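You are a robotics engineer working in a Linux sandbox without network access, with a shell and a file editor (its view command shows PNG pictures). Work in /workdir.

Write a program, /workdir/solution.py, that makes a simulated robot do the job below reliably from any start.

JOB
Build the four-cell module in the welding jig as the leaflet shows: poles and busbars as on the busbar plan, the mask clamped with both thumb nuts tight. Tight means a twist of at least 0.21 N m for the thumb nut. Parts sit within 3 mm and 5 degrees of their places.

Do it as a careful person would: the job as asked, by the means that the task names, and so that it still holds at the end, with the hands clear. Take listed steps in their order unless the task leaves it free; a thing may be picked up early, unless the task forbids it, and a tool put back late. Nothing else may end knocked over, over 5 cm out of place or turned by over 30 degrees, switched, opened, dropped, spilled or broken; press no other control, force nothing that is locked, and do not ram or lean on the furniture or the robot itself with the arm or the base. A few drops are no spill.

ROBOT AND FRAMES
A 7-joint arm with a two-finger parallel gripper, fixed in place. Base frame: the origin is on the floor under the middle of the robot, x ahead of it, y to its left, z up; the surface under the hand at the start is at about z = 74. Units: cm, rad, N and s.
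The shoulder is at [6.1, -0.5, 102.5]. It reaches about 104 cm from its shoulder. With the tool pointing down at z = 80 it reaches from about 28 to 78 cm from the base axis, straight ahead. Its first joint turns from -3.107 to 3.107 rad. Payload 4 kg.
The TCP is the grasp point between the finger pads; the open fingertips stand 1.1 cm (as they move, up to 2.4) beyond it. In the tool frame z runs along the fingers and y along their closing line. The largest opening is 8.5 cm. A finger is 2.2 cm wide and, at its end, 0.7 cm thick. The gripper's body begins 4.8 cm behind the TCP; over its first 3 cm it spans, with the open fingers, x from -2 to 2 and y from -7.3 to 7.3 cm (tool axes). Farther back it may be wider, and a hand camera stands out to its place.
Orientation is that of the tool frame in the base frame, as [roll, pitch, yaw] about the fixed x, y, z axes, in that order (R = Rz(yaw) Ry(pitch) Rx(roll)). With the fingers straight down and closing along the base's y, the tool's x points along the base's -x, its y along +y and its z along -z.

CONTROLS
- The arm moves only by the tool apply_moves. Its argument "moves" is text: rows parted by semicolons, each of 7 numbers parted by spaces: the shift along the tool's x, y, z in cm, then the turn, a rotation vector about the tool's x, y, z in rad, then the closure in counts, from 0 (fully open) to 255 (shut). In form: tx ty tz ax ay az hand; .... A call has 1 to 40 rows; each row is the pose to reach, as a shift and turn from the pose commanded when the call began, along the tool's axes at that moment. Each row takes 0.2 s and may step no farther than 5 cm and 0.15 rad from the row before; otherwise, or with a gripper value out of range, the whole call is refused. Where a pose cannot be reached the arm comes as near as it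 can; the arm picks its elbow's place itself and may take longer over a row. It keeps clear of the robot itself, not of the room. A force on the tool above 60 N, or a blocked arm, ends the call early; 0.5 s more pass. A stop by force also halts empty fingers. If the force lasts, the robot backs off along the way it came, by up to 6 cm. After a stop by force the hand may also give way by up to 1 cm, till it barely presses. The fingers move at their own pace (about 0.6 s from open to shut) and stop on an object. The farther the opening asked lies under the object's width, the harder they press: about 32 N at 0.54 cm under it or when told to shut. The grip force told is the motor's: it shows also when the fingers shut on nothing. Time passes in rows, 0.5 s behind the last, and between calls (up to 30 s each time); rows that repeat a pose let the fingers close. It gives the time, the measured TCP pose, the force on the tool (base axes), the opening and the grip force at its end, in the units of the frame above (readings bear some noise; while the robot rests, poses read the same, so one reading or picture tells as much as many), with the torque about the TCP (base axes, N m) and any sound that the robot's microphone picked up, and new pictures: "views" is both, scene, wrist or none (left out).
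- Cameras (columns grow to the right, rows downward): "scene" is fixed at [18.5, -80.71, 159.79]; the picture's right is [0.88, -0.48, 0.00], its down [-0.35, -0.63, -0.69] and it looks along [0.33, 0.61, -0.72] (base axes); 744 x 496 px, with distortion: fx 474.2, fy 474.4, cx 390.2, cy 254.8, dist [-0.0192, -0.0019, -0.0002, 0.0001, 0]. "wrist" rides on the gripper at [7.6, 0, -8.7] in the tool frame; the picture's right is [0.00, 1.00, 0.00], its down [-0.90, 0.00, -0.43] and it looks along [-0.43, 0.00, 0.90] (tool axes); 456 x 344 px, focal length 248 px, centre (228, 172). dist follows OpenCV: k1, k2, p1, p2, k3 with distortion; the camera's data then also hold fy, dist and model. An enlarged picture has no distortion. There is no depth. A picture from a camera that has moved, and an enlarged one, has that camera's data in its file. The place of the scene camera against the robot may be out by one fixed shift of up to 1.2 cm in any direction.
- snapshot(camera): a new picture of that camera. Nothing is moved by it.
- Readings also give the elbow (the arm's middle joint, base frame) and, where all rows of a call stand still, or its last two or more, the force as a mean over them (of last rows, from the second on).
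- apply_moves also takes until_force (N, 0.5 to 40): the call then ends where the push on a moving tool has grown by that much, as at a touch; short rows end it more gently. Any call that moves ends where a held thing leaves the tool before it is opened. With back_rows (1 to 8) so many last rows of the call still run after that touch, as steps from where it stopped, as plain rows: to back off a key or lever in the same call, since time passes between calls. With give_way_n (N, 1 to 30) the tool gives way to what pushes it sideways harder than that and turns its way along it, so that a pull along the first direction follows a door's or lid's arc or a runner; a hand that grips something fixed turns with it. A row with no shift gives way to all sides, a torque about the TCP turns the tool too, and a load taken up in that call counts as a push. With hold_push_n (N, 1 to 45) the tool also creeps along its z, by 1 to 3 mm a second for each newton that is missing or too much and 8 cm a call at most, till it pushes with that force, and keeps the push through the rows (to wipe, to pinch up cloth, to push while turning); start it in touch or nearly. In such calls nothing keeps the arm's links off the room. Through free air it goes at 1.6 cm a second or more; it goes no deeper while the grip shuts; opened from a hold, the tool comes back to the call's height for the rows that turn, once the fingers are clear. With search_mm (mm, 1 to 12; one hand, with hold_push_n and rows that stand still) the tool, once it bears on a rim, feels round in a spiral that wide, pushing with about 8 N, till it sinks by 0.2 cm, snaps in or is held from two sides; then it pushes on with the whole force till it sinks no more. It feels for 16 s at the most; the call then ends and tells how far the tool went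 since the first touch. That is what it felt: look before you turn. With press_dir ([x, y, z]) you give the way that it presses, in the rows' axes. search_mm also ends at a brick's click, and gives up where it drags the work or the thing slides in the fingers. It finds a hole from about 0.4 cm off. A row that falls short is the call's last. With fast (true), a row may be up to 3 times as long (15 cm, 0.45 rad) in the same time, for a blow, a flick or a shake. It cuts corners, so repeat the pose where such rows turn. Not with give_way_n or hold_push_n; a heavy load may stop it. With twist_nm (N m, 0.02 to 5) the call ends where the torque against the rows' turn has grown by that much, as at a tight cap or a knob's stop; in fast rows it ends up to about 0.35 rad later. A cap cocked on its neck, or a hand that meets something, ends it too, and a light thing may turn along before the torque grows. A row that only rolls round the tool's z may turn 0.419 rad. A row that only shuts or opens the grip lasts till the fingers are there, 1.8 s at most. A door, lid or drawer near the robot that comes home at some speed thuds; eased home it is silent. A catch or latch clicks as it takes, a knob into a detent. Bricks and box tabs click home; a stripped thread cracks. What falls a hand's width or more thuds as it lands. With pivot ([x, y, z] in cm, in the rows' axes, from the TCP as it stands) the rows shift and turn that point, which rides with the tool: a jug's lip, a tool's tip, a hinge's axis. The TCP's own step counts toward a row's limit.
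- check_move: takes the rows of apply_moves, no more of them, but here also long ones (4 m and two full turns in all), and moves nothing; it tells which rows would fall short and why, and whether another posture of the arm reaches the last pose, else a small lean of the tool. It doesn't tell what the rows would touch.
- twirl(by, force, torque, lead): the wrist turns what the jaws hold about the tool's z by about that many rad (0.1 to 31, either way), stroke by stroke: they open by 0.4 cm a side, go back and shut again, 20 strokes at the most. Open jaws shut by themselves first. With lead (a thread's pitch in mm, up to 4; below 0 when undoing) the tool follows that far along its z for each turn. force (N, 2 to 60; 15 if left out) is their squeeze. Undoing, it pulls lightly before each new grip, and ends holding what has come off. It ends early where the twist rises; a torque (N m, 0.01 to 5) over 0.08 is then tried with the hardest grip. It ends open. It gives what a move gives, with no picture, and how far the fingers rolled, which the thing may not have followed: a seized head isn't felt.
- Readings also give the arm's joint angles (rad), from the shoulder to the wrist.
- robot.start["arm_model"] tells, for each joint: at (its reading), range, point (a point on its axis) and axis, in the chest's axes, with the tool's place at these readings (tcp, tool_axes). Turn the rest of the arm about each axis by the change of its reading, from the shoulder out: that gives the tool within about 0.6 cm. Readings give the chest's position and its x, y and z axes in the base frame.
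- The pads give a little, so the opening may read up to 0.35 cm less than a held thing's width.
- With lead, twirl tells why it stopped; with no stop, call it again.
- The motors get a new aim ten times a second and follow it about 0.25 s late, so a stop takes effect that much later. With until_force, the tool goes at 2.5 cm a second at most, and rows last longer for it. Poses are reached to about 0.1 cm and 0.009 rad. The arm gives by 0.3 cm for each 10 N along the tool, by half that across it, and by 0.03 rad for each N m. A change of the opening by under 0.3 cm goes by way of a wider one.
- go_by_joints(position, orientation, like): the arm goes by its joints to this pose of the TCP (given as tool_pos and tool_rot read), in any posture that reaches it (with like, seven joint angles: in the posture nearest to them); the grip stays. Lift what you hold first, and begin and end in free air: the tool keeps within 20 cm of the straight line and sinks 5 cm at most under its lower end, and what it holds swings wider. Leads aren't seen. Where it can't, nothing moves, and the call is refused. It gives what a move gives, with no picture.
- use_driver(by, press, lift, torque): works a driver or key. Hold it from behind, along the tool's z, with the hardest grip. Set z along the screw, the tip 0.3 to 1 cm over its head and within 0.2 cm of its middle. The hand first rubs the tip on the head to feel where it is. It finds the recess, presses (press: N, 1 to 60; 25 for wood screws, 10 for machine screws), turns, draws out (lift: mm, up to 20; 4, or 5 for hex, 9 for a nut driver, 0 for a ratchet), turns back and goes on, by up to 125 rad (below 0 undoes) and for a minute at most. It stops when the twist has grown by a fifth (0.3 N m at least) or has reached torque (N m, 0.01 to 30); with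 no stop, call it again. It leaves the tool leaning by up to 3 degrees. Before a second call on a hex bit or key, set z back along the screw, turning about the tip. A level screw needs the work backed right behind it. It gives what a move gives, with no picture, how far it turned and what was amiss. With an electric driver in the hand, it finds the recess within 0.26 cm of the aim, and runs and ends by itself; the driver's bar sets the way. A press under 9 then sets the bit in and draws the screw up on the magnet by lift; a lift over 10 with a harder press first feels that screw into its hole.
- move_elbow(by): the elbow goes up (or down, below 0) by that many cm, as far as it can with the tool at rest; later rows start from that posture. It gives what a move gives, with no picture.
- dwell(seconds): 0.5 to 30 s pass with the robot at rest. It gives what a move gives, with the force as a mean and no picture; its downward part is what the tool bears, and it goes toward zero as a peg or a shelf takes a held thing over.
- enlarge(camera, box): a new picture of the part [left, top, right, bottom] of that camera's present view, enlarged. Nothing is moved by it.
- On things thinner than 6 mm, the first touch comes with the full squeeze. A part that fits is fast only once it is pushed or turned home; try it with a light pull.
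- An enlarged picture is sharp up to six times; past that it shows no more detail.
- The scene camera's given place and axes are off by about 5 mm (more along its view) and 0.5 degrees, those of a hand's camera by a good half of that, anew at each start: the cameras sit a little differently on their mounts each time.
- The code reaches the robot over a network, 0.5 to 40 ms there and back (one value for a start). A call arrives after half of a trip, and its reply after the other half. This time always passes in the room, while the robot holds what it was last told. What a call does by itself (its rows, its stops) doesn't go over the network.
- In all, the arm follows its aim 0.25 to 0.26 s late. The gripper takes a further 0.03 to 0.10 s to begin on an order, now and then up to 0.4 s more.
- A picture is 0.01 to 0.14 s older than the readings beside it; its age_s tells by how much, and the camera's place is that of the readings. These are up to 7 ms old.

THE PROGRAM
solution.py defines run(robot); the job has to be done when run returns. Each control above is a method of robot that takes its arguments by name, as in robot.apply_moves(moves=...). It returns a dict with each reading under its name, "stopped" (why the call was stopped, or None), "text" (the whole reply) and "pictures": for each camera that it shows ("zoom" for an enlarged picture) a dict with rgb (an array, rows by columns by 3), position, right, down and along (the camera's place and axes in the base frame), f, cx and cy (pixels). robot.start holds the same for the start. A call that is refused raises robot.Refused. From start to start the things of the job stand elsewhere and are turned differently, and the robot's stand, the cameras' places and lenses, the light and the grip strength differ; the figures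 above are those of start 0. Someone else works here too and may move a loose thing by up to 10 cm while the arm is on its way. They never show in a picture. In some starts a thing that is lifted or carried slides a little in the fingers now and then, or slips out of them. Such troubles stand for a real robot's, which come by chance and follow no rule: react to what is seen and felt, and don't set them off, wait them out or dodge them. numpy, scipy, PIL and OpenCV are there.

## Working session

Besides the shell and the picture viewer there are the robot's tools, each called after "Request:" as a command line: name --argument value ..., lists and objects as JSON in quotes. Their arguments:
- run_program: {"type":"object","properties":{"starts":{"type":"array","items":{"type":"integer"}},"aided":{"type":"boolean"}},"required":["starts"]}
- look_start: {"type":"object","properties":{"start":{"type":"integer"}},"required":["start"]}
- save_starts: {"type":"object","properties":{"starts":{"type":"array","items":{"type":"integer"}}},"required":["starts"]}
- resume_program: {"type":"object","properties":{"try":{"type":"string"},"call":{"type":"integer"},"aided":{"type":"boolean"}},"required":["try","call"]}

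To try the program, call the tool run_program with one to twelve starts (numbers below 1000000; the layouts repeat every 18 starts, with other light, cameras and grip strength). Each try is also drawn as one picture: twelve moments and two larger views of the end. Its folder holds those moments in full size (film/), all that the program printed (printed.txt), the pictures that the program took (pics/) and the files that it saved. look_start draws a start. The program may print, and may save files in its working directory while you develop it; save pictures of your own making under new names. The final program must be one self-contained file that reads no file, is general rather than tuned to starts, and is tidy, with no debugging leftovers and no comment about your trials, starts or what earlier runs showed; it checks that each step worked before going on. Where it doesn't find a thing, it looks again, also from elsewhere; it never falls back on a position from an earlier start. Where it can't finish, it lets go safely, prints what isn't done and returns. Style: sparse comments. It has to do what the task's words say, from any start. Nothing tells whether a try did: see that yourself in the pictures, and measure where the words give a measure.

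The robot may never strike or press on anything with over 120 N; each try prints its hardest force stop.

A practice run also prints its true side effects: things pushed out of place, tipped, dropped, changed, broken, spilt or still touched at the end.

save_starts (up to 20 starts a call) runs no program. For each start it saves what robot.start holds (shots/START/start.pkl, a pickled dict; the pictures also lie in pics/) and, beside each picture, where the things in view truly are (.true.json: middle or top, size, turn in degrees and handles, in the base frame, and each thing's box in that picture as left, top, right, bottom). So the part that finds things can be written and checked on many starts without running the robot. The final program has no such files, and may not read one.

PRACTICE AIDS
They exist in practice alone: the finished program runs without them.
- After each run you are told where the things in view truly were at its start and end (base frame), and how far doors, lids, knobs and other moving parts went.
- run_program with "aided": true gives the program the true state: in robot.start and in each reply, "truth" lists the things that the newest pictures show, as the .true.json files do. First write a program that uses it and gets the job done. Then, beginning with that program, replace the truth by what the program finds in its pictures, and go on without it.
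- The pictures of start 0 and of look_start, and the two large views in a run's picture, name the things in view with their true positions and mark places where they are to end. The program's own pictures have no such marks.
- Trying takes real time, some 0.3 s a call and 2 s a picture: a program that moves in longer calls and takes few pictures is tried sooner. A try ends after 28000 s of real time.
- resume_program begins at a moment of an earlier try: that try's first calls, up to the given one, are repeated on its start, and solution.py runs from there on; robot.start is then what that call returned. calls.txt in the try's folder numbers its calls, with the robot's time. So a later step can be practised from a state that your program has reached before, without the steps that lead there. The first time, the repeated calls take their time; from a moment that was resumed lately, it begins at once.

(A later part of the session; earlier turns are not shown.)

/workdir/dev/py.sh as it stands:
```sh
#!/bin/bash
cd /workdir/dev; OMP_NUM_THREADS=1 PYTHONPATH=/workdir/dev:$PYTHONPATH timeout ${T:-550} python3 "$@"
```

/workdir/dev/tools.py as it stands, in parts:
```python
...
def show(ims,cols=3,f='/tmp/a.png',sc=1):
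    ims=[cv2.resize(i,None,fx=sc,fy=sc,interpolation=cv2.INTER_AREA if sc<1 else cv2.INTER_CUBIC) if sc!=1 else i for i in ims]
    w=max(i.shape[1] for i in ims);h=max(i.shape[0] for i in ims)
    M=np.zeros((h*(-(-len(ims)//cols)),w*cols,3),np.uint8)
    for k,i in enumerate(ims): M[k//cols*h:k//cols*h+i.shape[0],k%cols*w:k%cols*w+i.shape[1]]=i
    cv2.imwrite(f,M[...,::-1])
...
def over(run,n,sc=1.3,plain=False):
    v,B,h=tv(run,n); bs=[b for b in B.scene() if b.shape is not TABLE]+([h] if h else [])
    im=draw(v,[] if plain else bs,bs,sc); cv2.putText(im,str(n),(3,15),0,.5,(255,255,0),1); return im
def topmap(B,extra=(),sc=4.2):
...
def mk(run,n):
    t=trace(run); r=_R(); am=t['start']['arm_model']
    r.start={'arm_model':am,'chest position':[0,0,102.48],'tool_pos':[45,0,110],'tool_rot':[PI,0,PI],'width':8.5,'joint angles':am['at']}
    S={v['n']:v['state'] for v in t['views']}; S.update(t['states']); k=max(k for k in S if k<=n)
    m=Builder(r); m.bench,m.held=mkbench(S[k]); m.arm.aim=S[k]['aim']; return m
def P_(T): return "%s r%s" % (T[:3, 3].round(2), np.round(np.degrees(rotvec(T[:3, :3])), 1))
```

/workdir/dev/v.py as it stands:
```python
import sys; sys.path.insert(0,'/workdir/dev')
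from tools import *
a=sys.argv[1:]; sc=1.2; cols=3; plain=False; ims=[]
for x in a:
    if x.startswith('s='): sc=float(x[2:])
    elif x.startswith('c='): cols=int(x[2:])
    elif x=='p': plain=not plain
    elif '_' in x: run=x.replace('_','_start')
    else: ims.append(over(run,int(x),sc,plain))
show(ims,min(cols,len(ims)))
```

```bash
cd /workdir/dev; cat e_find.py
```

```text
# ---------------------------------------------------------------- finding things

TABLE_COLOUR = np.array([81.5, 118, 100])
GOOD_FIT = 0.42
QUARTER, HALF_TURN = rot(PI / 2 * EZ), pose(rotation=rot(PI * EZ))
UPRIGHT, ON_FACE, ON_EDGE, INVERTED, LEANING = (rot(PI * v) for v in (0 * EZ, EY / 2, EX / 2, EX, -EY / 3))
ROLLED = [UPRIGHT, rot(0.85 * EX), ON_EDGE, INVERTED]
ASKEW = [rot(angle * axis) for axis in (EX, EY) for angle in (0.3, 0.6, 0.95, 1.28)]
END_OVER_END = pose(STACK_TOP * EZ, INVERTED)
ONE_HOLE_ON = [pose(3.08 * EX), pose(-3.08 * EX)]

# The other poses in which a shape shows nearly the same outline.
TWINS = {JIG: [HALF_TURN], PLATE: [END_OVER_END], CELL: [HALF_TURN, END_OVER_END, END_OVER_END @ HALF_TURN],
         COVER: ONE_HOLE_ON, MASK: ONE_HOLE_ON + [pose(3.2 * EZ, INVERTED)],
         **{shape: [pose(0.15 * EZ, INVERTED)] for shape in BUSBARS}}

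# How to look for a shape: the colour at its middle, the ways it may rest, the heights above the table that it
# may rest at, and the steps of the search in place and in yaw.
Look = collections.namedtuple("Look", "colour rests levels step yaw_step")
LOOKS = {
    JIG: Look(None, [UPRIGHT], (0,), 2, 0.15),
    RACK: Look(METAL, [UPRIGHT], (0,), 2, 0.1),
    TRAY: Look(METAL, [UPRIGHT], (0,), 2, 0.1),
    LEAFLET: Look(None, [LEANING], (-3.6,), 1.6, 0.08),
    PLAN: Look(None, [LEANING], (-3.6,), 1.6, 0.1),
    CELL: Look(BLUE, [UPRIGHT, ON_FACE, ON_EDGE], (0, 1), 1, 0.26),
    PLATE: Look(BLACK, [UPRIGHT, ON_FACE, ON_EDGE], (0, 1), 1, 0.26),
    SEPARATOR: Look(CREAM, [UPRIGHT, ON_FACE, ON_EDGE], (0, 0.8), 1, 0.2),
    COVER: Look(ORANGE, [UPRIGHT], (0.4, 1.8), 1, 0.1),
    MASK: Look(METAL, [UPRIGHT, INVERTED], (0.6,), 1, 0.07),
    NUT: Look(BRASS, ROLLED, (0, 0.8), 0.7, 0.5),
    LINK: Look(EDGY, ROLLED, (0, 0.8, 1.8), 0.5, 0.26),
    RED_BAR: Look(COPPER, ROLLED, (0, 0.8, 1.8), 0.5, 0.26),
    BLACK_BAR: Look(COPPER, ROLLED, (0, 0.8, 1.8), 0.5, 0.26),
}


def balance(views):
    """Takes the green of the table as the reference for all colours."""
    pixels = np.vstack([view.rgb[::4, ::4].reshape(-1, 3) for view in views]).astype(float)
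    red, green, blue = pixels.T
    table = (green > 1.2 * red) & (green > 1.05 * blue) & (green > 40)
    if table.sum() < 500:
        raise Trouble("the table is not in sight")
    View.gain = TABLE_COLOUR / np.median(pixels[table], axis=0)


def ramp(value, zero, one):
    return np.clip((value - zero) / (one - zero), 0, 1)


def colour_maps(view):
    """For each colour how well each pixel matches it; the layer OPEN tells where the hand is not in the way."""
    if "colours" not in view.cache:
        rgb = (cv2.GaussianBlur(view.rgb, (0, 0), 0.5) * View.gain).astype(np.float32)
        light = rgb.max(2)
        warm, cool = (np.log((rgb[..., k] + 8) / (rgb[..., 1] + 8)) for k in (0, 2))
        grey = ramp(np.abs(warm), 0.16, 0.08)
        glare = ramp(view.rgb[..., 0].astype(np.float32), 205, 235)
        maps = [None] * (OPEN + 1)
        maps[GREEN] = ramp(warm, -0.15, -0.25) * ramp(cool, 0.06, -0.02)
        maps[BLUE] = ramp(cool, 0.08, 0.2) * ramp(warm, -0.15, -0.3)
        maps[RED] = ramp(warm, 0.22, 0.4) * ramp(cool / np.maximum(warm, 0.1), -0.6, -0.35)
        maps[BLACK] = ramp(light, 100, 55) * ramp(warm, -0.27, -0.16) * ramp(warm, 0.45, 0.25) * ramp(cool, 0.2, 0.1)
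        maps[CREAM] = grey * ramp(cool, -0.025, -0.055) * ramp(cool, -0.26, -0.18) * ramp(light, 40, 65)
        maps[CREAM] = np.maximum(maps[CREAM], 0.7 * grey * ramp(np.abs(cool), 0.12, 0.06) * ramp(light, 160, 190))
        maps[ORANGE] = ramp(warm, 0.25, 0.4) * ramp(cool, -0.15, -0.3)
        maps[METAL] = grey * ramp(np.abs(cool), 0.12, 0.06) * ramp(light, 45, 80)
        maps[BRASS] = ramp(cool, -0.2, -0.36) * ramp(warm, -0.25, -0.1) * ramp(warm / np.minimum(cool, -0.1), -0.75, -0.5)
        maps[BRASS] = np.maximum(maps[BRASS], 0.5 * glare * ramp(warm, 0.2, 0.1))
        maps[COPPER] = np.maximum(ramp(warm, 0.08, 0.2) * ramp(cool, -0.03, -0.12), 0.8 * glare * ramp(cool, 0.08, 0.02))
        maps[WHITE] = grey * ramp(np.abs(cool + 0.03), 0.16, 0.1) * ramp(light, 90, 130)
        maps[HOLE] = ramp(light / cv2.dilate(light, np.ones((7, 7), np.uint8)), 0.85, 0.6)
        maps[DARK] = ramp(light, 150, 90) * ramp(np.abs(warm), 0.3, 0.2)
        maps[SHINY] = ramp(warm, 0.18, 0.1) * ramp(np.abs(cool + 0.06), 0.2, 0.13) * (1 - 0.3 * maps[GREEN])
        steps = cv2.morphologyEx(view.smooth(), cv2.MORPH_GRADIENT, np.ones((7, 7), np.uint8))
        maps[EDGY] = ramp(steps.max(2), 10, 30)
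        grid = np.stack(np.meshgrid(*(np.arange(2, n, 4.0) for n in view.size)), -1)
        far = view.eye + 30 * view.rays(grid.reshape(-1, 2))
        free = ~blocked(far, view.eye, hand_shape(view.opening), view.tool, 0.1).reshape(grid.shape[:2])
        maps[OPEN] = cv2.resize(free.astype(np.float32), tuple(view.size), interpolation=cv2.INTER_NEAREST)
        view.cache["colours"] = np.round(255 * np.stack(maps)).astype(np.uint8).reshape(len(maps), -1)
    return view.cache["colours"]


def edge_maps(view, blur):
    """The picture's edges as doubled-angle vectors, spread by so many pixels."""
    if "edges" not in view.cache:
        dx, dy = (cv2.Sobel(view.smooth(), cv2.CV_32F, k, 1 - k, scale=1 / 8) for k in (1, 0))
        doubled = np.sum(dx * dx - dy * dy, 2) + 2j * np.sum(dx * dy, 2)
        strength = np.sqrt(np.abs(doubled)).astype(np.float32)
        angle = np.angle(doubled) / 2
        grid = np.stack(np.meshgrid(*(np.arange(n) for n in view.size)), -1)
        step = np.stack([np.cos(angle), np.sin(angle)], -1)
        crest = (strength >= sample(strength, grid + step)) & (strength > sample(strength, grid - step))
        view.cache["edges"] = (crest * ramp(strength, 1.5, 6) * np.exp(2j * angle)).astype(np.complex64)
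    if blur not in view.cache:
        pair = view.cache["edges"].view(np.float32).reshape(view.size[1], view.size[0], 2)
        view.cache[blur] = (cv2.GaussianBlur(pair, (0, 0), blur) * (2.5 * blur)).view(np.complex64).ravel()
    return view.cache[blur]


def look_up(view, local):
    """Flat pixel indices of points in the camera's frame, and how far each can be seen."""
    scale = np.float32(view.f) / np.maximum(local[..., 2], 1)
    u, v = (np.floor(local[..., k] * scale + np.float32(view.centre[k] + 0.5)).astype(np.int32) for k in (0, 1))
    inside = (u >= 0) & (u < view.size[0]) & (v >= 0) & (v < view.size[1]) & (local[..., 2] > 3)
    index = (v * view.size[0] + u) * inside
    if "depth" in view.cache:
        inside &= local[..., 2] < view.cache["depth"][index] + 1
    return index, inside & (colour_maps(view)[OPEN][index] > 0)


def without(view, bodies):
    """A copy of the view in which the pixels that these bodies account for do not count."""
    rest, maps = copy.copy(view), colour_maps(view).copy()
    for body in bodies:
        pixels, depth = view.project(apply(body.T, body.shape.corners + 0.1 * np.sign(body.shape.corners - body.shape.middle)))
        if depth.min() > 3:
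            cv2.fillConvexPoly(maps[OPEN].reshape(view.size[::-1]), cv2.convexHull(np.round(pixels).astype(np.int32)), 0)
    rest.cache = {**view.cache, "colours": maps}
    return rest


def crossings(body, start, way):
    """Where lines from these starts, along these ways, enter and leave each of the body's blocks."""
    blocks, way = body.shape.blocks, (way @ body.T[:3, :3] + 1e-9)[..., None, :]
    start = apply(inv(body.T), start)[..., None, :] - blocks[:, :3]
    a, b = (-blocks[:, 3:6] - start) / way, (blocks[:, 3:6] - start) / way
    return np.minimum(a, b).max(2), np.maximum(a, b).min(2)


def unexplained(view, bodies):
    """A copy of the view without the edges of these bodies, in which nothing behind them is looked up."""
    rest, grid = copy.copy(view), np.stack(np.meshgrid(*(np.arange(1, n, 3.0) for n in view.size)), -1)
    rays, depth, kept = view.rays(grid.reshape(-1, 2)), 1e3, np.ones(view.size[::-1], np.uint8)
    for body in bodies:
        enter, leave = crossings(body, view.eye, rays / (rays @ view.pose[:3, 2:3]))
        depth = np.minimum(depth, np.where((0 < enter) & (enter < leave), enter, 1e3).min(1))
        edges = Edges(body, view, bodies, 0.1)
        for k in range(edges.count):
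            half = 0.5 * body.shape.step / edges.scale[k] * edges.normal[k, ::-1] * [1, -1]
            cv2.line(kept, *np.round(edges.pixels[k] + [half, -half]).astype(int).tolist(), 0, 3)
    edge_maps(view, 1.0)
    depth = cv2.resize(depth.reshape(grid.shape[:2]), tuple(view.size), interpolation=cv2.INTER_NEAREST)
    rest.cache = {"colours": colour_maps(view), "edges": view.cache["edges"] * kept, "depth": depth.ravel()}
    return rest


def votes(points, views, colour, screens=()):
    """The share of views in which each point shows that colour."""
    total, count = 0, 0.5
    for view in views:
        index, seen = look_up(view, apply(inv(view.pose), points))
        for body in screens:
            seen[seen] = ~blocked(points[seen], view.eye, body.shape, body.T, 0.0)
        total, count = total + seen * (colour_maps(view)[colour][index] / 255), count + seen
    return total / count


def overhang(T, view):
    """How black it is just beyond the foot of an end plate at this pose: a groove may pass for its lower edge."""
    face = np.copysign(PLATE.high[0], apply(inv(T), view.eye)[0])
    return votes(apply(T, [[face, y, -1.3] for y in range(-2, 3)]), [view], BLACK).mean()


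def redness(T, views):
    """How red the top of a cell at this pose is beside its positive pole."""
    spots = CELL.spots[(CELL.spots[:, 6] == RED) & (CELL.spots[:, 5] > 0)]
    return votes(apply(T, spots[:, :3]), views, RED).mean()


def thinned(rows, count):
    return rows[np.random.default_rng(0).permutation(len(rows))[:count]].astype(np.float32)


def rate(shape, poses, views, spread, count=60):
    """How well the shape, at each of many poses, explains the colours and the edges in the views."""
    spots = thinned(shape.spots, count)
    rows = thinned(shape.rows[(shape.rows[:, 13] >= 0.5) & (shape.rows[:, 14] == 0)], count)
    corners = rows[:, :3] - 0.3 * rows[:, 12:13] * (rows[:, 6:9] + rows[:, 9:12])
    colours = spots[:, 6].astype(int)
    sums = np.zeros((4, len(poses)))
    for view in views:
        local = (inv(view.pose) @ poses).astype(np.float32)
        middle = local[:, :3, :3] @ shape.middle + local[:, :3, 3]
        near = np.all(np.abs(middle[:, :2]) < middle[:, 2:] * view.size / 2 / view.f + shape.radius * 0.6, axis=1)
        if not near.any():
            continue
        R, t = local[near, :3, :3].transpose(0, 2, 1), local[near, None, :3, 3]
        eye = -np.einsum("nij,nj->ni", R, t[:, 0])
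        distance = np.linalg.norm(middle[near], axis=1)[:, None].astype(np.float32)

        def facing(points, normals):
            return (eye @ normals.T - np.sum(points * normals, 1)) / distance

        index, seen = look_up(view, spots[:, :3] @ R + t)
        weight = seen * ramp(facing(spots[:, :3], spots[:, 3:6]), 0.05, 0.4)
        sums[0, near] += np.sum(weight * colour_maps(view)[colours, index], 1) / 255
        sums[1, near] += weight.sum(1)

        points, tangents = corners @ R + t, rows[:, 3:6] @ R
        index, seen = look_up(view, points)
        a, b = facing(corners, rows[:, 6:9]), facing(corners, rows[:, 9:12])
        crease = (np.minimum(a, b) > 0) & (np.sum(rows[:, 6:9] * rows[:, 9:12], 1) < 0.9)
        weight = seen * (np.maximum(a, b) > 0.1) * np.where(crease, np.float32(0.3), np.float32(1))
        along = tangents[..., :2] * points[..., 2:] - points[..., :2] * tangents[..., 2:]
        along = along[..., 0] - 1j * along[..., 1]
        blur = float(np.clip(np.round(spread * view.f / np.median(distance)), 1, 9))
        match = -(edge_maps(view, blur)[index] * along ** 2).real / (np.abs(along) ** 2 + 1e-6)
        sums[2, near] += np.sum(weight * np.clip(match, 0, 1), 1)
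        sums[3, near] += weight.sum(1)
    return sums[0] / (sums[1] + 0.1 * len(spots)), sums[2] / (sums[3] + 0.1 * len(rows))


def merit(shape, poses, views, spread, count=60):
    colour, edges = rate(shape, poses, views, spread, count)
    return colour * (0.15 + edges)


def placed(shape, middles, rotations):
    poses = np.tile(np.eye(4), (len(middles), 1, 1))
    poses[:, :3, :3] = rotations
    poses[:, :3, 3] = middles - poses[:, :3, :3] @ shape.middle
    return poses


def climb(shape, T, views, sizes, rounds=5):
    """Improves a pose by trying random changes of shrinking size."""
    random = np.random.default_rng(1)
    for shrink in 0.68 ** np.arange(rounds):
        change = random.normal(size=(90, 6)) * sizes * shrink
        change[0] = 0
        poses = placed(shape, apply(T, shape.middle) + change[:, :3],
                       Rotation.from_rotvec(change[:, 3:]).as_matrix() @ T[:3, :3])
        scores = merit(shape, poses, views, 0.6 * sizes[0] * shrink ** 0.5, 110)
        best = np.argsort(-scores)[:6]
        T = placed(shape, apply(T, shape.middle) + change[best, :3].mean(0, keepdims=True),
                   rot(change[best, 3:].mean(0)) @ T[:3, :3])[0]
    return T, scores[best].mean()


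def colour_share(body, views, scene):
    """How much of what should be seen of the body shows its colours."""
    spots = body.shape.spots
    total, count = 0.0, 0.5 + 0.02 * len(spots)
    for view in views:
        T = body.seen_from(view)
        points, normals = apply(T, spots[:, :3]), spots[:, 3:6] @ T[:3, :3].T
        weight = ramp(np.sum(unit(view.eye - points) * normals, 1), 0.05, 0.4)
        index, seen = look_up(view, apply(inv(view.pose), points))
        weight *= seen & in_sight(points, view, [other for other in scene if other is not body])
        total += weight @ colour_maps(view)[spots[:, 6].astype(int), index] / 255
        count += weight.sum()
    return total / count


def supports(point, scene):
    """The heights that a part could rest at below this point."""
    tops, bare = [], True
    for base in (body for body in scene if body.shape in (JIG, RACK, TRAY)):
        inset = np.min((base.shape.blocks[0, 3:6] - np.abs(apply(inv(base.T), point) - base.shape.blocks[0, :3]))[:2])
        tops += [base.T[2, 3] + rise for rise in ((0, 1) if base.shape is TRAY else (0,)) if inset > -1]
        bare &= inset < 1
    return tops + [body.T[2, 3] for body in scene if body.shape is TABLE and bare]


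def settle(body, views, scene, reaches=(0.5, 0.25, 0.12), slack=FREE):
    """Fits the body's edges, level if that does as well; its score then also reflects its colours."""
    shape, scene = body.shape, [other for other in scene if other is not body]
    fit([body], views, scene, reaches, slack)
    twins = [Body(shape, body.T @ twin) for twin in TWINS.get(shape, ())]
    twins = [twin for twin in twins if twin.T[2, 2] > (-0.3 if shape in BUSBARS else -0.9) or shape is MASK]
    if twins:
        for twin in [body] + twins:
            fit([twin], views, scene, reaches[-2:], slack)
        best = max([body] + twins, key=lambda twin: colour_share(twin, views, scene) + 0.02 * (twin is body)
                   + 0.6 * (twin.score - 0.4) * min(twin.evidence / (body.evidence + 3), 1.2))
        if best is not body:
            body.T = best.T
            fit([body], views, scene, reaches[1:], slack)
    if shape is NUT:
        for centre in (0.84, 1.14):
            twin = Body(NUT, body.T @ pose(2 * centre * EZ, INVERTED))
            fit([twin], views, scene, reaches, FREE)
            if twin.score > body.score + 0.04:
                body.T, body.score = twin.T, twin.score
                break
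    k = np.argmax(np.abs(body.T[2, :3]))
    tilt = aligning(body.T[:3, k] * np.sign(body.T[2, k]), EZ)
    if np.linalg.norm(tilt) < min(0.9 / shape.radius, 0.4):
        if (shape, k) == (SEPARATOR, 2):
            # In a slot it may lean, but its lower edge is level.
            tilt = body.T[:3, 0] * (body.T[:3, 0] @ tilt)
        level = Body(shape, turned(body.T, tilt, body.middle))
        drop = min([top - lowest(shape, level.T) for top in supports(body.middle, scene)] + [1], key=abs)
        sunk = shape is SEPARATOR and 0 < drop < 0.9
        borne = sunk or abs(drop) < 0.45 and shape in STOCK
        level.T[2, 3] += drop * (sunk or abs(drop) < 0.45)
        fit([level], views, scene, reaches[1:], RESTING if borne else LEVEL)
        if level.score > body.score - (0.25 if sunk else 0.07 if borne else 0.04):
            body.T, body.score = level.T, level.score
    share = colour_share(body, views, scene)
    if shape in (RED_BAR, BLACK_BAR):
        rival = Body(BLACK_BAR if shape is RED_BAR else RED_BAR, body.T)
        share = max(share, 0.35) * (share >= colour_share(rival, views, scene))
    body.score *= share ** 0.5


def between_pads(shape, poses, opening, bite=0.1):
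    """For each pose in the tool frame, whether the pads could hold the part there."""
    return clearance(shape, poses, [Body(PADS, pose(tip_reach(opening) * EZ))]) < -bite


def edge_on(shape, opening):
    """Whether the camera sees no more than the edge of a part that is between fingers so far apart."""
    return shape is SEPARATOR and opening < 1


def slid_poses(shape, T, view, square):
    """The likeliest poses, in the tool frame, of a part that may have slid or swung between the pads."""
    if edge_on(shape, view.opening):
        return [shifted(T, slide * EZ) for slide in (0.5, 1.0, 1.5, 2.0)]
    pads = (tip_reach(view.opening) - 1) * EZ
    rolls = (0,) if square else np.arange(-3, 4) * 0.08
    tilted = [turned(turned(T, roll * EX, pads), pitch * EY, pads) for pitch in np.arange(-12, 13) * 0.06 for roll in rolls]
    shifts = np.array(list(itertools.product(np.arange(-7, 8) * 0.3, [0], np.arange(-3, 12) * 0.3)))
    poses = np.repeat(tilted, len(shifts), 0)
    poses[:, :3, 3] += np.tile(shifts, (len(tilted), 1))
    poses = poses[between_pads(shape, poses, view.opening)]
    poses = poses[np.argsort(-merit(shape, view.tool @ poses, [view], 0.2, 120))]
    best = list(poses[np.abs(poses[:, :3, :3] - T[:3, :3]).max((1, 2)) < 0.01][:3])
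    for P in poses[:200]:
        if len(best) < 7 and all(np.dot(gap(P, other), (1, 4)) > 0.7 for other in best):
            best.append(P)
    return best


def levelled(T, height=None):
    """The nearest upright pose."""
    position = T[:3, 3] if height is None else [T[0, 3], T[1, 3], height]
    return pose(position, rot(aligning(T[:3, 2], EZ)) @ T[:3, :3])


def skyline(places, ground, bodies):
    """How high above the table the bodies stand at each place."""
    heights = np.zeros(len(places))
    for body in bodies:
        enter, leave = crossings(body, np.column_stack([places, np.full(len(places), ground)]), EZ)
        heights = np.maximum(heights, np.max(leave * (enter < leave), axis=1))
    return heights


def openness(shape, poses, views, bodies):
    """Near zero for poses at which a small part would be hidden in all the views, else near one."""
    middles = poses[:, :3, :3] @ shape.middle + poses[:, :3, 3] + 0.3 * EZ
    share = np.mean([in_sight(middles, view, bodies) for view in views], axis=0) + 0.03
    return share / (share + 0.6 / len(views))


def seed_poses(shape, views, places, ground, obstacles, tumbled):
    """Likely poses of the shape, the likeliest first. One that has tumbled may lean, or lie on top of things."""
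    look = LOOKS[shape]
    parts = [body for body in obstacles if body.shape in STOCK]
    ways = list(itertools.product(look.rests, look.levels))
    if tumbled:
        tops = skyline(places, ground, obstacles)
        sideways = [R @ ON_EDGE for R in ASKEW[4:] if shape in TALL]
        ways = list(itertools.product(ASKEW + sideways + [rot(2.7 * EY)] * (shape in BUSBARS), (0.4,)))
        ways += itertools.product(look.rests + ASKEW[::2], [np.where(tops > 1.1, tops, -10)])
    seeds = []
    for rest, level in ways:
        span = 0.7 if rest is LEANING else PI / 2 if abs(rest[2, 2]) > 0.99 else PI
        yaws = Rotation.from_rotvec(np.arange(-span, span - 0.01, look.yaw_step)[:, None] * EZ).as_matrix()
        height = ground + level + np.abs(rest[2]) @ (shape.high - shape.low) / 2
        middles = np.column_stack([places, np.broadcast_to(height, len(places))])
        middles = middles[middles[:, 2] > ground - 3]
        dots = placed(DOT, middles, UPRIGHT)
        middles = middles[(clearance(DOT, dots, obstacles, 0) > -0.5) & (clearance(DOT, dots, parts, 1) > 0.2)]
        if look.colour is not None:
            around = [0.9 * heading(k * PI / 4) - 0.3 * EZ for k in range(8)] if shape in BUSBARS else [0]
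            vote = [votes(middles + step, views, look.colour, parts) for step in around]
            vote = np.mean(vote, axis=0) if look.colour == EDGY else np.max(vote, axis=0)
            keep = np.argsort(-vote)[:4000 if look.colour in (METAL, EDGY) else 700]
            middles = middles[keep[vote[keep] > (0.1 if look.colour == BLUE else 0.3)]]
        seeds.append(placed(shape, np.repeat(middles, len(yaws), 0), np.tile(yaws @ rest, (len(middles), 1, 1))))
    seeds = np.concatenate(seeds)
    for count, keep in ((20, 10000), (70, 2500)):
        scores = np.concatenate([merit(shape, part, views, 0.6 * look.step, count)
                                 for part in np.array_split(seeds, len(seeds) // 5000 + 1)])
        if shape in SMALL and count > 20:
            scores *= openness(shape, seeds, views, obstacles)
        seeds = seeds[np.argsort(-scores)[:keep]]
    return seeds[clearance(shape, seeds, obstacles, 0) > -0.5 - 0.5 * look.step]


def overlaps(body, others):
    thickness = np.min(body.shape.high - body.shape.low)
    return any(clearance(body.shape, body.T, [other])[0] < -min(0.5, thickness / 3 if other.shape is body.shape else 1)
               for other in others)


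def misgiving(body, scene, doubts):
    """What speaks against a fit: that such a part was sought there in vain (`doubts`), or that it is unlikely."""
    cost = 0.12 * any(doubt.shape is body.shape and np.linalg.norm(doubt.middle - body.middle) < 1.5 for doubt in doubts)
    if body.shape in (LINK, SEPARATOR):
        # These are as pale as the fixtures: much of them has to show, and they may neither float nor sink in.
        cost += body.score / (1 + body.evidence / (35 if body.shape is LINK else 15))
        cost += 0.15 * max(abs(clearance(body.shape, body.T, scene, 1)[0]) - 0.1, 0)
        # The drawings on a sign and the foot behind it look much like them.
        for sign in (other for other in scene if other.shape in (LEAFLET, PLAN)):
            _, y, z = apply(inv(sign.T), body.middle)
            cost += 0.3 * (abs(y) < sign.shape.high[1] + 1 and z < 0.6)
    return cost


def seek(shape, count, views, places, ground, scene, good=GOOD_FIT, tumbled=False, doubts=()):
    """Up to so many bodies of this shape, with their middles near some of the places (x, y)."""
    step, yaw_step = LOOKS[shape].step, LOOKS[shape].yaw_step
    obstacles = [body for body in scene if body.shape is not TABLE]
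    decoys = [body for body in scene if body.shape in (COVER, MASK) and shape in SMALL and not tumbled]
    views = [without(view, decoys) for view in views] if decoys else views
    clues = [unexplained(view, obstacles) for view in views] if shape is SEPARATOR else views
    seeds = seed_poses(shape, clues, places, ground, obstacles, tumbled)
    tilt = 0.02 if step > 1 else 0.1 if tumbled else 0.07
    sizes = np.r_[0.6 * step, 0.6 * step, 0.3, tilt, tilt, 0.5 * yaw_step]
    found, tried = [], []
    while len(found) < count:
        climbed = []
        while len(seeds) and len(climbed) < (24 if shape is LINK else 10):
            T, score = climb(shape, seeds[0], clues, sizes)
            climbed.append((T, score * (openness(shape, T[None], views, obstacles)[0] if shape in SMALL else 1)))
            middles = seeds[:, :3, :3] @ shape.middle + seeds[:, :3, 3]
            alike = np.abs(np.einsum("nij,ij->nj", seeds[:, :3, :3], seeds[0, :3, :3]))[:, 2 * (shape is NUT):].min(1) > 0.85
            seeds = seeds[(np.linalg.norm(middles - middles[0], axis=1) > 2.2 * step) | ~alike]
        for T, _ in sorted(climbed, key=lambda pair: -pair[1])[:5]:
            tried.append(Body(shape, T))
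            settle(tried[-1], views, scene + found, (0.6 * step, 0.3 * step, 0.12))
            tried[-1].score -= misgiving(tried[-1], scene + found, doubts)
        tried = [body for body in tried if body.score > good and not overlaps(body, obstacles + found)]
        if not tried:
            return found and found + seek(shape, count - len(found), views, places, ground, scene + found, good,
                                          tumbled, doubts)
        found.append(max(tried, key=lambda body: body.score))
        tried.remove(found[-1])
        seeds = seeds[clearance(shape, seeds, found[-1:], 0) > -0.1]
    return found
```

```bash
cd /workdir/dev; ./py.sh v.py p 035_162 896 900 903 1077 1081 1101 1125 1148 1168 s=0.9; grep -n "NUT" d_shapes.py; cat c_vision.py | sed -n 1,343p
```

```text
234:COVER, MASK, NUT = cover_shape(), mask_shape(), nut_shape()
239:SMALL, TALL = BUSBARS + (NUT,), (SEPARATOR, CELL, PLATE)
240:STOCK = {CELL: 4, PLATE: 2, COVER: 1, SEPARATOR: 3, MASK: 1, NUT: 2, RED_BAR: 1, BLACK_BAR: 1, LINK: 3}

# ---------------------------------------------------------------- pictures and shapes

class View:
    """One wrist picture. `fix` is the camera's true pose against the one it reports."""

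    fix = np.eye(4)
    gain = np.ones(3)

    def __init__(self, picture, opening):
        self.rgb = picture["rgb"]
        self.f = picture["f"]
        self.centre = np.array([picture["cx"], picture["cy"]]) - 0.5
        self.size = np.array(self.rgb.shape[1::-1])
        self.reported = pose(picture["position"], axes(picture["along"], np.array(picture["down"])))
        self.tool = self.reported @ inv(CAMERA_MOUNT)
        self.opening = opening
        self.cache = {}

    @property
    def pose(self):
        return self.reported @ View.fix

    @property
    def eye(self):
        return self.pose[:3, 3]

    def project(self, points):
        local = apply(inv(self.pose), points)
        depth = np.maximum(local[..., 2], 1e-3)
        return local[..., :2] / depth[..., None] * self.f + self.centre, depth

    def rays(self, pixels):
        flat = (np.asarray(pixels, float) - self.centre) / self.f
        return unit(np.concatenate([flat, np.ones_like(flat[..., :1])], -1)) @ self.pose[:3, :3].T

    def on_level(self, pixels, height):
        rays = self.rays(pixels)
        return self.eye + rays * ((height - self.eye[2]) / np.minimum(rays[..., 2], -1e-3))[..., None]

    def inside(self, pixels, border=2):
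        return np.all((pixels >= border) & (pixels <= self.size - 1 - border), axis=-1)

    def smooth(self):
        if "smooth" not in self.cache:
            self.cache["smooth"] = cv2.GaussianBlur(16 * np.sqrt(self.rgb.astype(np.float32) + 4), (0, 0), 0.7)
        return self.cache["smooth"]


def sample(image, pixels):
    """Bilinear values of an image at an array of pixel positions."""
    flat = pixels.reshape(-1, 2).astype(np.float32)
    padded = np.zeros((-(-max(len(flat), 1) // 256) * 256, 2), np.float32)
    padded[:len(flat)] = flat
    values = cv2.remap(image, padded.reshape(-1, 256, 2), None, cv2.INTER_LINEAR, borderMode=cv2.BORDER_REPLICATE)
    return values.reshape((-1,) + image.shape[2:])[:len(flat)].reshape(pixels.shape[:-1] + image.shape[2:])


class Shape:
    """A thing's edges, its solid blocks and its coloured faces, in its own frame."""

    def __init__(self, name, step=0.4):
        self.name, self.step = name, step
        self.rows, self.blocks, self.spots = [], [], []

    def add(self, points, tangents, a, b, radius, weight, side=0):
        count = len(points)
        columns = [np.broadcast_to(v, (count, 3)) for v in (points, tangents, a, b)]
        self.rows.append(np.hstack(columns + [np.tile([radius, weight, side], (count, 1))]))

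    def spread(self, p, q, margin):
        p, q = np.asarray(p, float), np.asarray(q, float)
        length = np.linalg.norm(q - p)
        count = max(1, int(length / self.step + 0.37))
        marks = margin + (np.arange(count) + 0.5) / count * (length - 2 * margin)
        return p + marks[:, None] * unit(q - p), unit(q - p)

    def line(self, p, q, a, b=None, radius=0.0, weight=1.0):
        """An edge between faces with normals a and b, or a painted line on face a."""
        self.add(*self.spread(p, q, radius), a, a if b is None else b, radius, weight)

    def ring(self, centre, radius, normal=EZ, wall=0, count=12, weight=1.0):
        """A circle on a face: the rim of a boss (wall 1), of a hole (-1) or a painted one."""
        out = np.array([heading(2 * PI * (i + 0.5) / count) for i in range(count)])
        self.add(centre + radius * out, np.cross(EZ, out), normal, wall * out if wall else normal, 0, weight)

    def sides(self, p, q, radius, weight=1.0):
        """The two outlines of a round bar."""
        for side in (1, -1):
            self.add(*self.spread(p, q, 0), EZ, EZ, radius, weight, side)

    def block(self, low, high, round_=False):
        low, high = np.minimum(low, high), np.maximum(low, high)
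        self.blocks.append(np.r_[(low + high) / 2, (high - low) / 2, round_])

    def box(self, low, high, radius=0.0, weight=1.0, bottom=True):
        self.block(low, high)
        corners = np.sort([low, high], axis=0)
        for k, i, j in itertools.product(range(3), (0, 1), (0, 1)):
            m, n = (k + 1) % 3, (k + 2) % 3
            p = corners[0].copy()
            p[m], p[n] = corners[i, m], corners[j, n]
            q = p.copy()
            q[k] = corners[1, k]
            a, b = np.eye(3)[m] * (2 * i - 1), np.eye(3)[n] * (2 * j - 1)
            if bottom or min(a[2], b[2]) > -1:
                self.line(p, q, a, b, radius, weight)

    def rod(self, x, y, low, high, radius, weight=1.0, cap=1.0):
        self.block([x - radius, y - radius, low], [x + radius, y + radius, high], True)
        if weight:
            self.sides([x, y, low], [x, y, high], radius, weight)
        if cap:
            self.ring(np.array([x, y, high]), radius, EZ, 1, weight=cap)

    def paint(self, colour, low, high, normal, step=0.6):
        ranges = [a + (np.arange(n) + 0.5) / n * (b - a)
                  for a, b in zip(low, high) for n in [max(1, round(abs(b - a) / step))]]
        points = np.array(list(itertools.product(*ranges)))
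        self.spots.append(np.hstack([points, np.tile(np.r_[normal, colour], (len(points), 1))]))

    def done(self):
        self.rows = np.vstack(self.rows) if self.rows else np.zeros((0, 15))
        self.spots = np.vstack(self.spots) if self.spots else np.zeros((0, 7))
        self.blocks = np.array(self.blocks)
        self.halves = self.blocks[:, 3:6] * (1 - self.blocks[:, 6:] * [0.18, 0.18, 0])
        self.low = (self.blocks[:, :3] - self.blocks[:, 3:6]).min(0)
        self.high = (self.blocks[:, :3] + self.blocks[:, 3:6]).max(0)
        self.middle = (self.low + self.high) / 2
        self.corners = np.array(list(itertools.product(*zip(self.low, self.high))))
        self.radius = np.linalg.norm(self.high - self.low) / 2
        return self


class Body:
    """A shape at a pose: in the base frame, or in the tool frame while it is held."""

    def __init__(self, shape, T, held=False):
        self.shape, self.T, self.held = shape, T, held
        self.score = 0.0

    def seen_from(self, view):
        return view.tool @ self.T if self.held else self.T

    @property
    def middle(self):
        return apply(self.T, self.shape.middle)


def clearance(shape, poses, bodies, cap=3.0):
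    """For each pose of the shape, its gap to the nearest of the bodies (below zero where they overlap)."""
    poses = np.reshape(poses, (-1, 4, 4))
    result = np.full(len(poses), float(cap))
    halves = shape.halves
    middles = poses[:, :3, :3] @ shape.middle + poses[:, :3, 3]
    for body in bodies:
        spans = np.linalg.norm(middles - body.middle, axis=1)
        near = np.flatnonzero(spans < shape.radius + body.shape.radius + cap)
        if not len(near):
            continue
        local = inv(body.T) @ poses[near]
        centres = shape.blocks[:, :3] @ local[:, :3, :3].transpose(0, 2, 1) + local[:, None, :3, 3]
        extents = halves @ np.abs(local[:, :3, :3]).transpose(0, 2, 1)
        apart = centres[:, :, None] - body.shape.blocks[:, :3]
        gaps = (np.abs(apart) - extents[:, :, None] - body.shape.halves).max(3)
        p, i, k = np.nonzero(gaps < cap)
        R, t, a, b = local[p, :3, :3], apart[p, i, k], body.shape.halves[k], halves[i]
        Q = np.abs(R)
        faces = np.abs(np.einsum("ni,nij->nj", t, R)) - np.einsum("ni,nij->nj", a, Q) - b
        one, two = [1, 2, 0], [2, 0, 1]
        edges = (np.abs(t[:, two, None] * R[:, one] - t[:, one, None] * R[:, two])
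                 - a[:, one, None] * Q[:, two] - a[:, two, None] * Q[:, one]
                 - b[:, None, one] * Q[:, :, two] - b[:, None, two] * Q[:, :, one])
        edges = np.where(Q < 0.999, edges / np.sqrt(np.maximum(1 - Q * Q, 1e-6)), -np.inf)
        np.minimum.at(result, near[p], np.maximum(gaps[p, i, k], np.maximum(faces.max(1), edges.max((1, 2)))))
    return result


def lowest(shape, T):
    return np.min(apply(T, shape.blocks[:, :3])[:, 2] - shape.blocks[:, 3:6] @ np.abs(T[2, :3]))


def blocked(points, eye, shape, T, grow):
    """Which points the shape hides from the eye."""
    back = inv(T)
    start, end = apply(back, points), apply(back, eye)
    hidden = np.zeros(len(points), bool)
    way = end - start
    share = np.clip(np.sum((shape.middle - start) * way, 1) / np.sum(way * way, 1), 0, 1)
    near = np.linalg.norm(start + share[:, None] * way - shape.middle, axis=1) < shape.radius + abs(grow) * 2
    if not near.any():
        return hidden
    way = way[near]
    skip = (0.04 + 2.5 * max(grow, 0)) / np.linalg.norm(way, axis=1)[:, None]
    way = np.where(np.abs(way) < 1e-9, 1e-9, way)[:, None]
    start = start[near, None] - shape.blocks[:, :3]
    half = np.maximum(shape.blocks[:, 3:6] + grow, 1e-3)
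    a, b = (-half - start) / way, (half - start) / way
    enter, leave = np.minimum(a, b).max(2), np.maximum(a, b).min(2)
    rods = shape.blocks[:, 6] > 0
    if rods.any():
        s, w = start[:, rods, :2], way[..., :2]
        ww = np.sum(w * w, 2)
        mid = -np.sum(s * w, 2) / ww
        spare = mid ** 2 - (np.sum(s * s, 2) - half[rods, 0] ** 2) / ww
        chord = np.where(spare > 0, np.sqrt(np.abs(spare)), -1)
        enter[:, rods] = np.maximum(enter[:, rods], mid - chord)
        leave[:, rods] = np.minimum(leave[:, rods], mid + chord)
    hidden[near] = np.any(np.minimum(leave, 1) > np.maximum(enter, skip), axis=1)
    return hidden


def in_sight(points, view, others, own=None):
    """Which points lie in the picture and are hidden neither by the hand nor by the other bodies."""
    pixels, depth = view.project(points)
    clear = view.inside(pixels) & (depth > 2)
    screens = [(hand_shape(view.opening), view.tool, 0.05)]
    screens += [(body.shape, body.seen_from(view), -0.02 if body is own else 0.04) for body in others
                if body.shape not in (TABLE, WALL)]
    for shape, T, grow in screens:
        if clear.any():
            clear[clear] = ~blocked(points[clear], view.eye, shape, T, grow)
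    return clear


def outline(shape, T, eye):
    """The shape's edge points as seen from the eye, in its own frame: points, tangents and weights."""
    rows = shape.rows
    points, tangents, a, b = rows[:, 0:3], rows[:, 3:6], rows[:, 6:9], rows[:, 9:12]
    radius, weight, side = rows[:, 12:13], rows[:, 13], rows[:, 14:15]
    sight = unit(apply(inv(T), eye) - points)
    front_a, front_b = np.sum(a * sight, 1), np.sum(b * sight, 1)
    across = np.cross(tangents, sight)
    slant = np.linalg.norm(across, axis=1)
    across = unit(across)
    painted = np.sum(a * b, 1) > 0.99
    crease = (front_a > 0) & (front_b > 0) & ~painted
    out = np.where(crease[:, None], unit(a + b), across * np.sign(np.sum(across * (a + b), 1))[:, None])
    moved = np.where(side != 0, points + radius * side * across, points + radius * (out - a - b))
    shows = (side[:, 0] != 0) | (np.maximum(front_a, front_b) > 0.15)
    return moved, tangents, weight * shows * (slant > 0.2) * np.where(crease, 0.3, 1.0)


class Edges:
    """The steps in a picture that lie near a body's predicted edges."""

    def __init__(self, body, view, scene, reach):
        self.body, self.view = body, view
        T = body.seen_from(view)
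        points, tangents, weight = outline(body.shape, T, view.eye)
        keep = weight > 0
        keep[keep] = in_sight(apply(T, points[keep]), view, [b for b in scene if b is not body] + [body], body)
        self.index = np.flatnonzero(keep)
        self.points, self.weight = points[keep], weight[keep]
        self.count = len(self.points)
        if not self.count:
            return
        pixels, depth = view.project(apply(T, self.points))
        along = unit(view.project(apply(T, self.points + 0.01 * tangents[keep]))[0] - pixels)
        self.pixels, self.normal, self.scale = pixels, along[:, ::-1] * [1, -1], depth / view.f
        span = int(np.clip(reach / self.scale.min(), 2, 45)) + 2
        offsets = np.arange(-span, span + 1.0)
        grid = pixels[:, None] + offsets[:, None] * self.normal[:, None]
        profile = sum(sample(view.smooth(), grid + s * along[:, None]) for s in (-1.5, 0, 1.5)) / 3
        slope = np.linalg.norm(profile[:, 2:] - profile[:, :-2], axis=2) / 2
        left, mid, right = slope[:, :-2], slope[:, 1:-1], slope[:, 2:]
        place = offsets[2:-2] + 0.5 * (left - right) / np.minimum(left - 2 * mid + right, -1e-6)
        peak = (mid > left) & (mid >= right) & (mid > 2.0) & view.inside(grid[:, 2:-2], 1)
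        peak &= np.abs(place) <= np.maximum(reach / self.scale, 2)[:, None]
        strength = np.where(peak, mid, 0)
        best = np.argsort(-strength, axis=1)[:, :4]
        self.strength, self.place = (np.take_along_axis(v, best, 1) for v in (strength, place))
        self.trust = np.sqrt(self.strength / (self.strength[:, :1] + 1e-6)) * np.minimum(self.strength / 6, 1)

    def misses(self, tolerance):
        """World points, their distances (cm) from the likeliest steps, and how far these count."""
        world = apply(self.body.seen_from(self.view), self.points)
        moved = np.sum((self.view.project(world)[0] - self.pixels) * self.normal, 1)
        miss = (moved[:, None] - self.place) * self.scale[:, None]
        width = np.maximum(tolerance, 0.6 * self.scale)[:, None]
        liking = self.trust / (1 + (miss / width) ** 2)
        pick = np.argmax(liking, 1)[:, None]
        miss, liking = (np.take_along_axis(v, pick, 1)[:, 0] for v in (miss, liking))
        return world, miss, liking

    def pull(self, world):
        """Change of the miss for a shift of each world point."""
        camera = self.view.pose
        local = apply(inv(camera), world)
        tilt = -np.sum(self.normal * local[:, :2], 1) / local[:, 2]
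        return np.column_stack([self.normal, tilt]) @ camera[:3, :3].T


FREE = np.array([2.0, 2.0, 2.0, 0.5, 0.5, 0.5])
LEVEL = np.array([2.0, 2.0, 0.05, 0.001, 0.001, 0.5])
RESTING = np.array([2.0, 2.0, 0.01, 0.001, 0.001, 0.5])
MOUNT = np.array([0.3, 0.3, 0.3, 0.006, 0.006, 0.006])


def offset(T, origin, about):
    return np.r_[apply(T, about) - apply(origin, about), rotvec(T[:3, :3] @ origin[:3, :3].T)]


def fit(bodies, views, scene=(), reaches=(0.5, 0.25, 0.12), slack=FREE, anchors=None, calibrate=False):
    """Moves the bodies (and, to calibrate, the camera) till their edges lie on those in the pictures.

    `slack` is how far each of a pose's six numbers may be expected to lie from the anchor pose.
    Each body's score becomes the share of its edges that were found.
    """
    anchors = anchors or [body.T.copy() for body in bodies]
    size = 6 * len(bodies) + 6
    stiffness = np.r_[np.tile(slack, len(bodies)), MOUNT if calibrate else np.full(6, 1e-7)] ** -2.0
    found = []
    for reach in reaches:
        found = [(i, Edges(body, view, scene, reach)) for i, body in enumerate(bodies) for view in views]
        found = [(i, edges) for i, edges in found if edges.count]
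        for tolerance in reach * np.array([0.7, 0.45, 0.3, 0.25]):
            drift = [offset(body.T, anchor, body.shape.middle) for body, anchor in zip(bodies, anchors)]
            drift.append(offset(View.fix, np.eye(4), np.zeros(3)) * calibrate)
            H, g = np.diag(stiffness), stiffness * np.concatenate(drift)
            for i, edges in found:
                world, miss, liking = edges.misses(tolerance)
                pull, body, view = edges.pull(world), bodies[i], edges.view
                frame = view.tool[:3, :3] if body.held else np.eye(3)
                lever = world - apply(body.seen_from(view), body.shape.middle)
                J = np.zeros((edges.count, size))
                J[:, 6 * i:6 * i + 6] = np.hstack([pull @ frame, np.cross(lever, pull) @ frame])
                frame = view.reported[:3, :3]
                J[:, -6:] = -np.hstack([pull @ frame, np.cross(world - view.eye, pull) @ frame])
                weight = edges.weight * liking ** 2 / (0.06 ** 2 + edges.scale ** 2)
                H += J.T @ (J * weight[:, None])
                g += J.T @ (weight * miss)
            step = -np.linalg.solve(H, g).reshape(-1, 6)
            for body, change in zip(bodies, step):
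                body.T = shifted(turned(body.T, change[3:], body.middle), change[:3])
            if calibrate:
                View.fix = pose(View.fix[:3, 3] + step[-1, :3], rot(step[-1, 3:]) @ View.fix[:3, :3])
    for i, body in enumerate(bodies):
        mine = [edges for j, edges in found if j == i]
        body.evidence = sum(edges.weight.sum() for edges in mine)
        body.score = sum(edges.weight @ edges.misses(0.06)[2] for edges in mine) / (body.evidence + 3)
    return found
```

View /tmp/a.png

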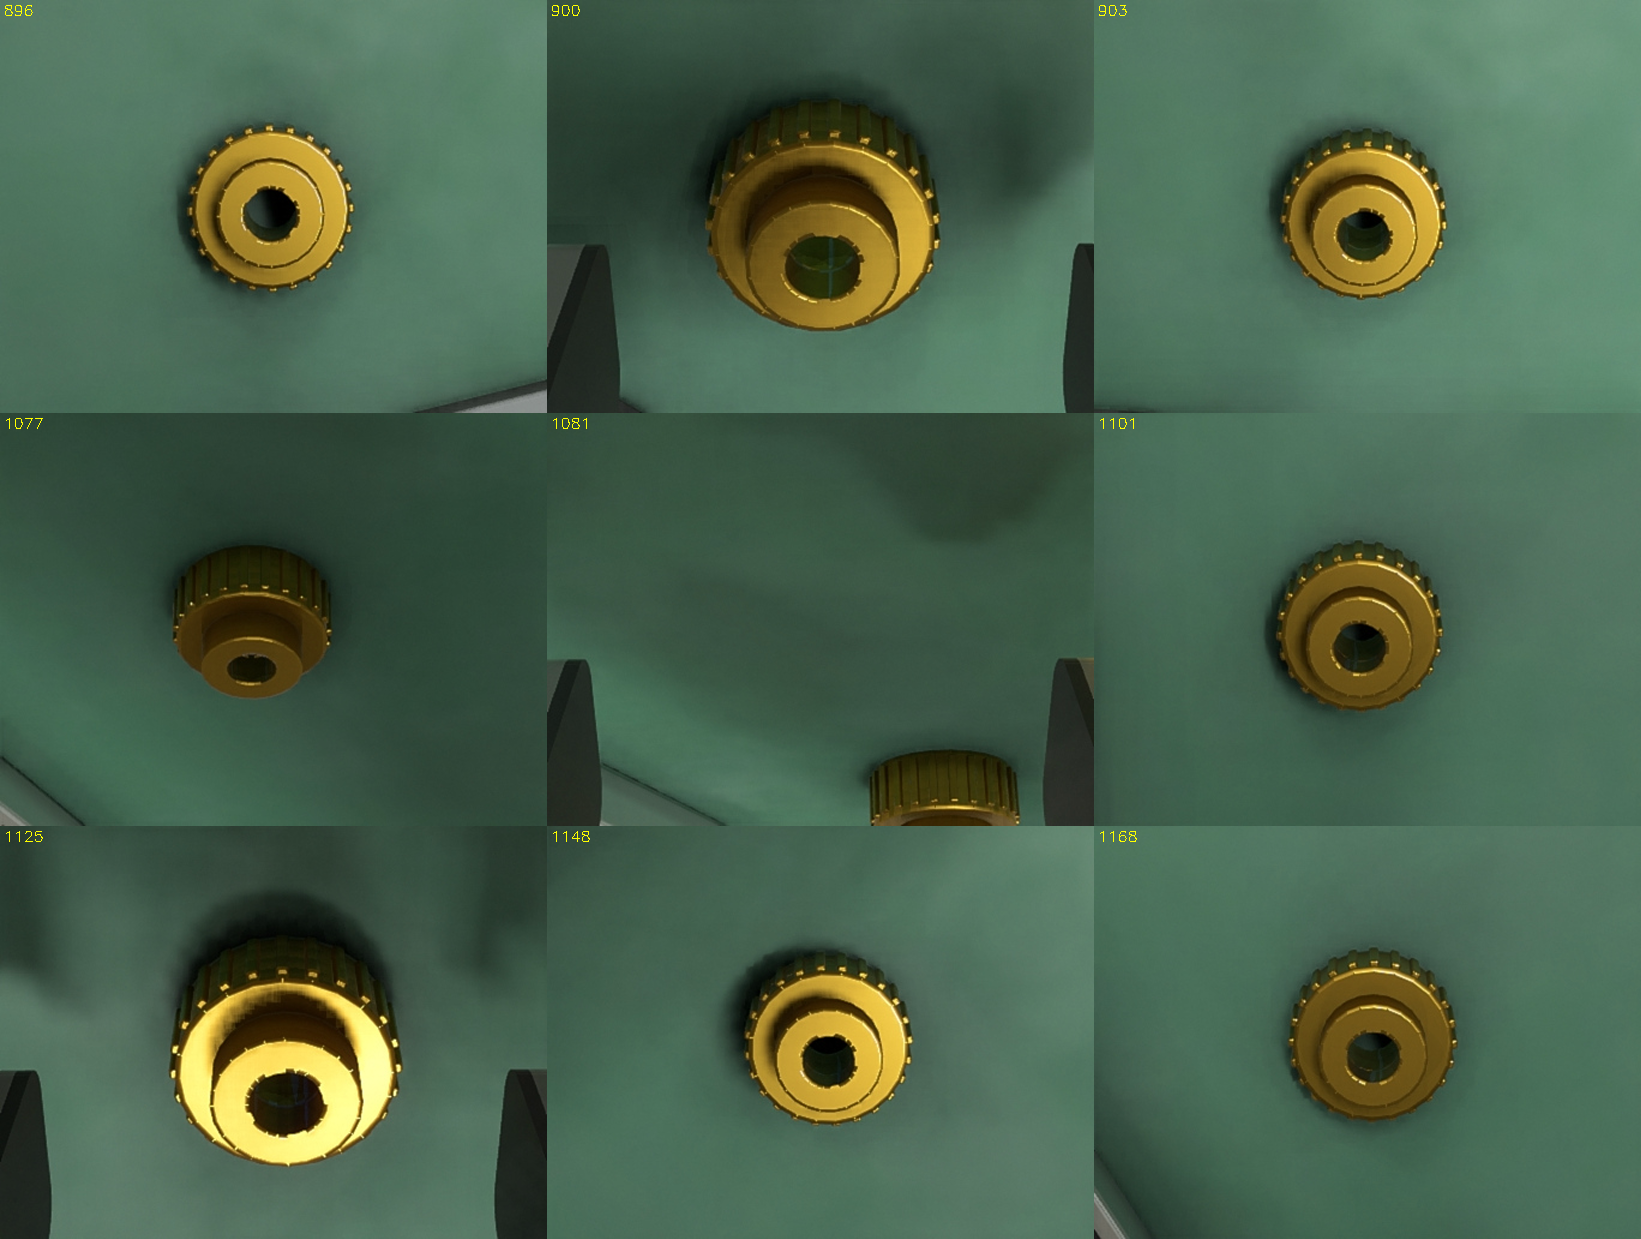

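```bash
cd /workdir/dev; sed -n '/def nut_shape/,/^$/p' d_shapes.py; sed -n '/def sign_shape/,/^$/p' d_shapes.py; grep -n "LEAFLET" d_shapes.py; cat > /tmp/q1.py <<'E'
from tools import *
ims=[]
for n in (663,681,731):
    m=mk('035_start166',n)
    for b in m.bench.fixtures+m.bench.loose: print(n,b.shape.name,P_(b.T),round(b.score,2))
    ims.append(topmap(m.bench))
for n in (667,668,671,675,679,680): ims.append(over('035_start166',n,1.2))
show(ims,3)
E
./py.sh /tmp/q1.py
```

```text
def nut_shape():
    """A knurled head on a narrow collar."""
    s = Shape("thumb nut", 0.25)
    s.rod(0, 0, 0.6, 1.68, 1.37, 1, 0)
    s.rod(0, 0, 0, 0.6, 0.89, 1, 0)
    s.ring(1.68 * EZ, 1.29, EZ, 1, 24)
    s.ring(0.6 * EZ, 1.36, -EZ, 1, 24)
    s.ring(0 * EZ, 0.89, -EZ, 1, 18)
    for z, normal in ((1.68, EZ), (0, -EZ)):
        s.ring(z * EZ, 0.42, normal, -1, 12)
    for out in (heading(k * PI / 4) for k in range(8)):
        for place, normal in ((0.9 * out + 1.68 * EZ, EZ), (0.66 * out, -EZ), (1.37 * out + 1.14 * EZ, out)):
            s.paint(BRASS, place, place, normal)
    return s.done()

def sign_shape(name, width, height):
    """A board that leans back by 30 degrees: x runs up its face from the lower edge, z out of it."""
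    s = Shape(name, 1.2)
    y = width / 2
    s.block([0, -y, -8], [height, y, 0])
    s.line([0, -y, 0], [0, y, 0], EZ, -EX)
    s.paint(WHITE, [0.6, -y, 0], [0.6, y, 0], EZ, 3)
    s.paint(GREEN, [-1.2, -y, 1.2], [-1.2, y, 1.2], EZ, 3)
    for k in (1, -1):
        s.line([0, k * y, 0], [height, k * y, 0], EZ, k * EY)
        s.paint(WHITE, [0, k * (y - 0.6), 0], [height, k * (y - 0.6), 0], EZ, 2)
        s.paint(GREEN, [-1, k * (y + 1.2), 0], [7, k * (y + 1.2), 0], EZ, 0.8)
    return s.done()

232:LEAFLET, PLAN = sign_shape("leaflet", 42, 30), sign_shape("plan", 30, 21.2)
663 table [50.    0.   73.98] r[0. 0. 0.] 0.0
663 jig [ 51.03 -15.93  75.18] r[0.1 0.1 0. ] 0.72
663 tray [ 47.56 -46.4   74.78] r[0. 0. 0.] 0.74
663 rack [48.51 14.12 74.78] r[0.  0.  0.1] 0.64
663 leaflet [70.83 -2.98 74.56] r[  1.1 -60.4   1.6] 0.77
663 plan [ 73.99 -55.19  74.64] r[ 10.5 -58.7  18.6] 0.75
663 wall [ 0.  47.5 74. ] r[0. 0. 0.] 0.0
663 thumb nut [ 80.09 -26.31  73.48] r[ 0.  -0.  45.2] 0.64
681 table [50.    0.   73.98] r[0. 0. 0.] 0.0
681 jig [ 51.03 -15.93  75.18] r[0.1 0.1 0. ] 0.72
681 tray [ 47.56 -46.4   74.78] r[0. 0. 0.] 0.74
681 rack [48.51 14.12 74.78] r[0.  0.  0.1] 0.64
681 leaflet [70.83 -2.98 74.56] r[  1.1 -60.4   1.6] 0.77
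681 plan [ 71.76 -55.9   74.95] r[  1.8 -61.4  13.2] 0.75
681 wall [ 0.  47.5 74. ] r[0. 0. 0.] 0.0
731 table [50.    0.   73.98] r[0. 0. 0.] 0.0
731 jig [ 51.03 -15.93  75.18] r[0.1 0.1 0. ] 0.72
731 tray [ 47.56 -46.4   74.78] r[0. 0. 0.] 0.74
731 rack [48.51 14.12 74.78] r[0.  0.  0.1] 0.64
731 leaflet [70.83 -2.98 74.56] r[  1.1 -60.4   1.6] 0.77
731 plan [ 71.76 -55.9   74.95] r[  1.8 -61.4  13.2] 0.75
731 wall [ 0.  47.5 74. ] r[0. 0. 0.] 0.0
```

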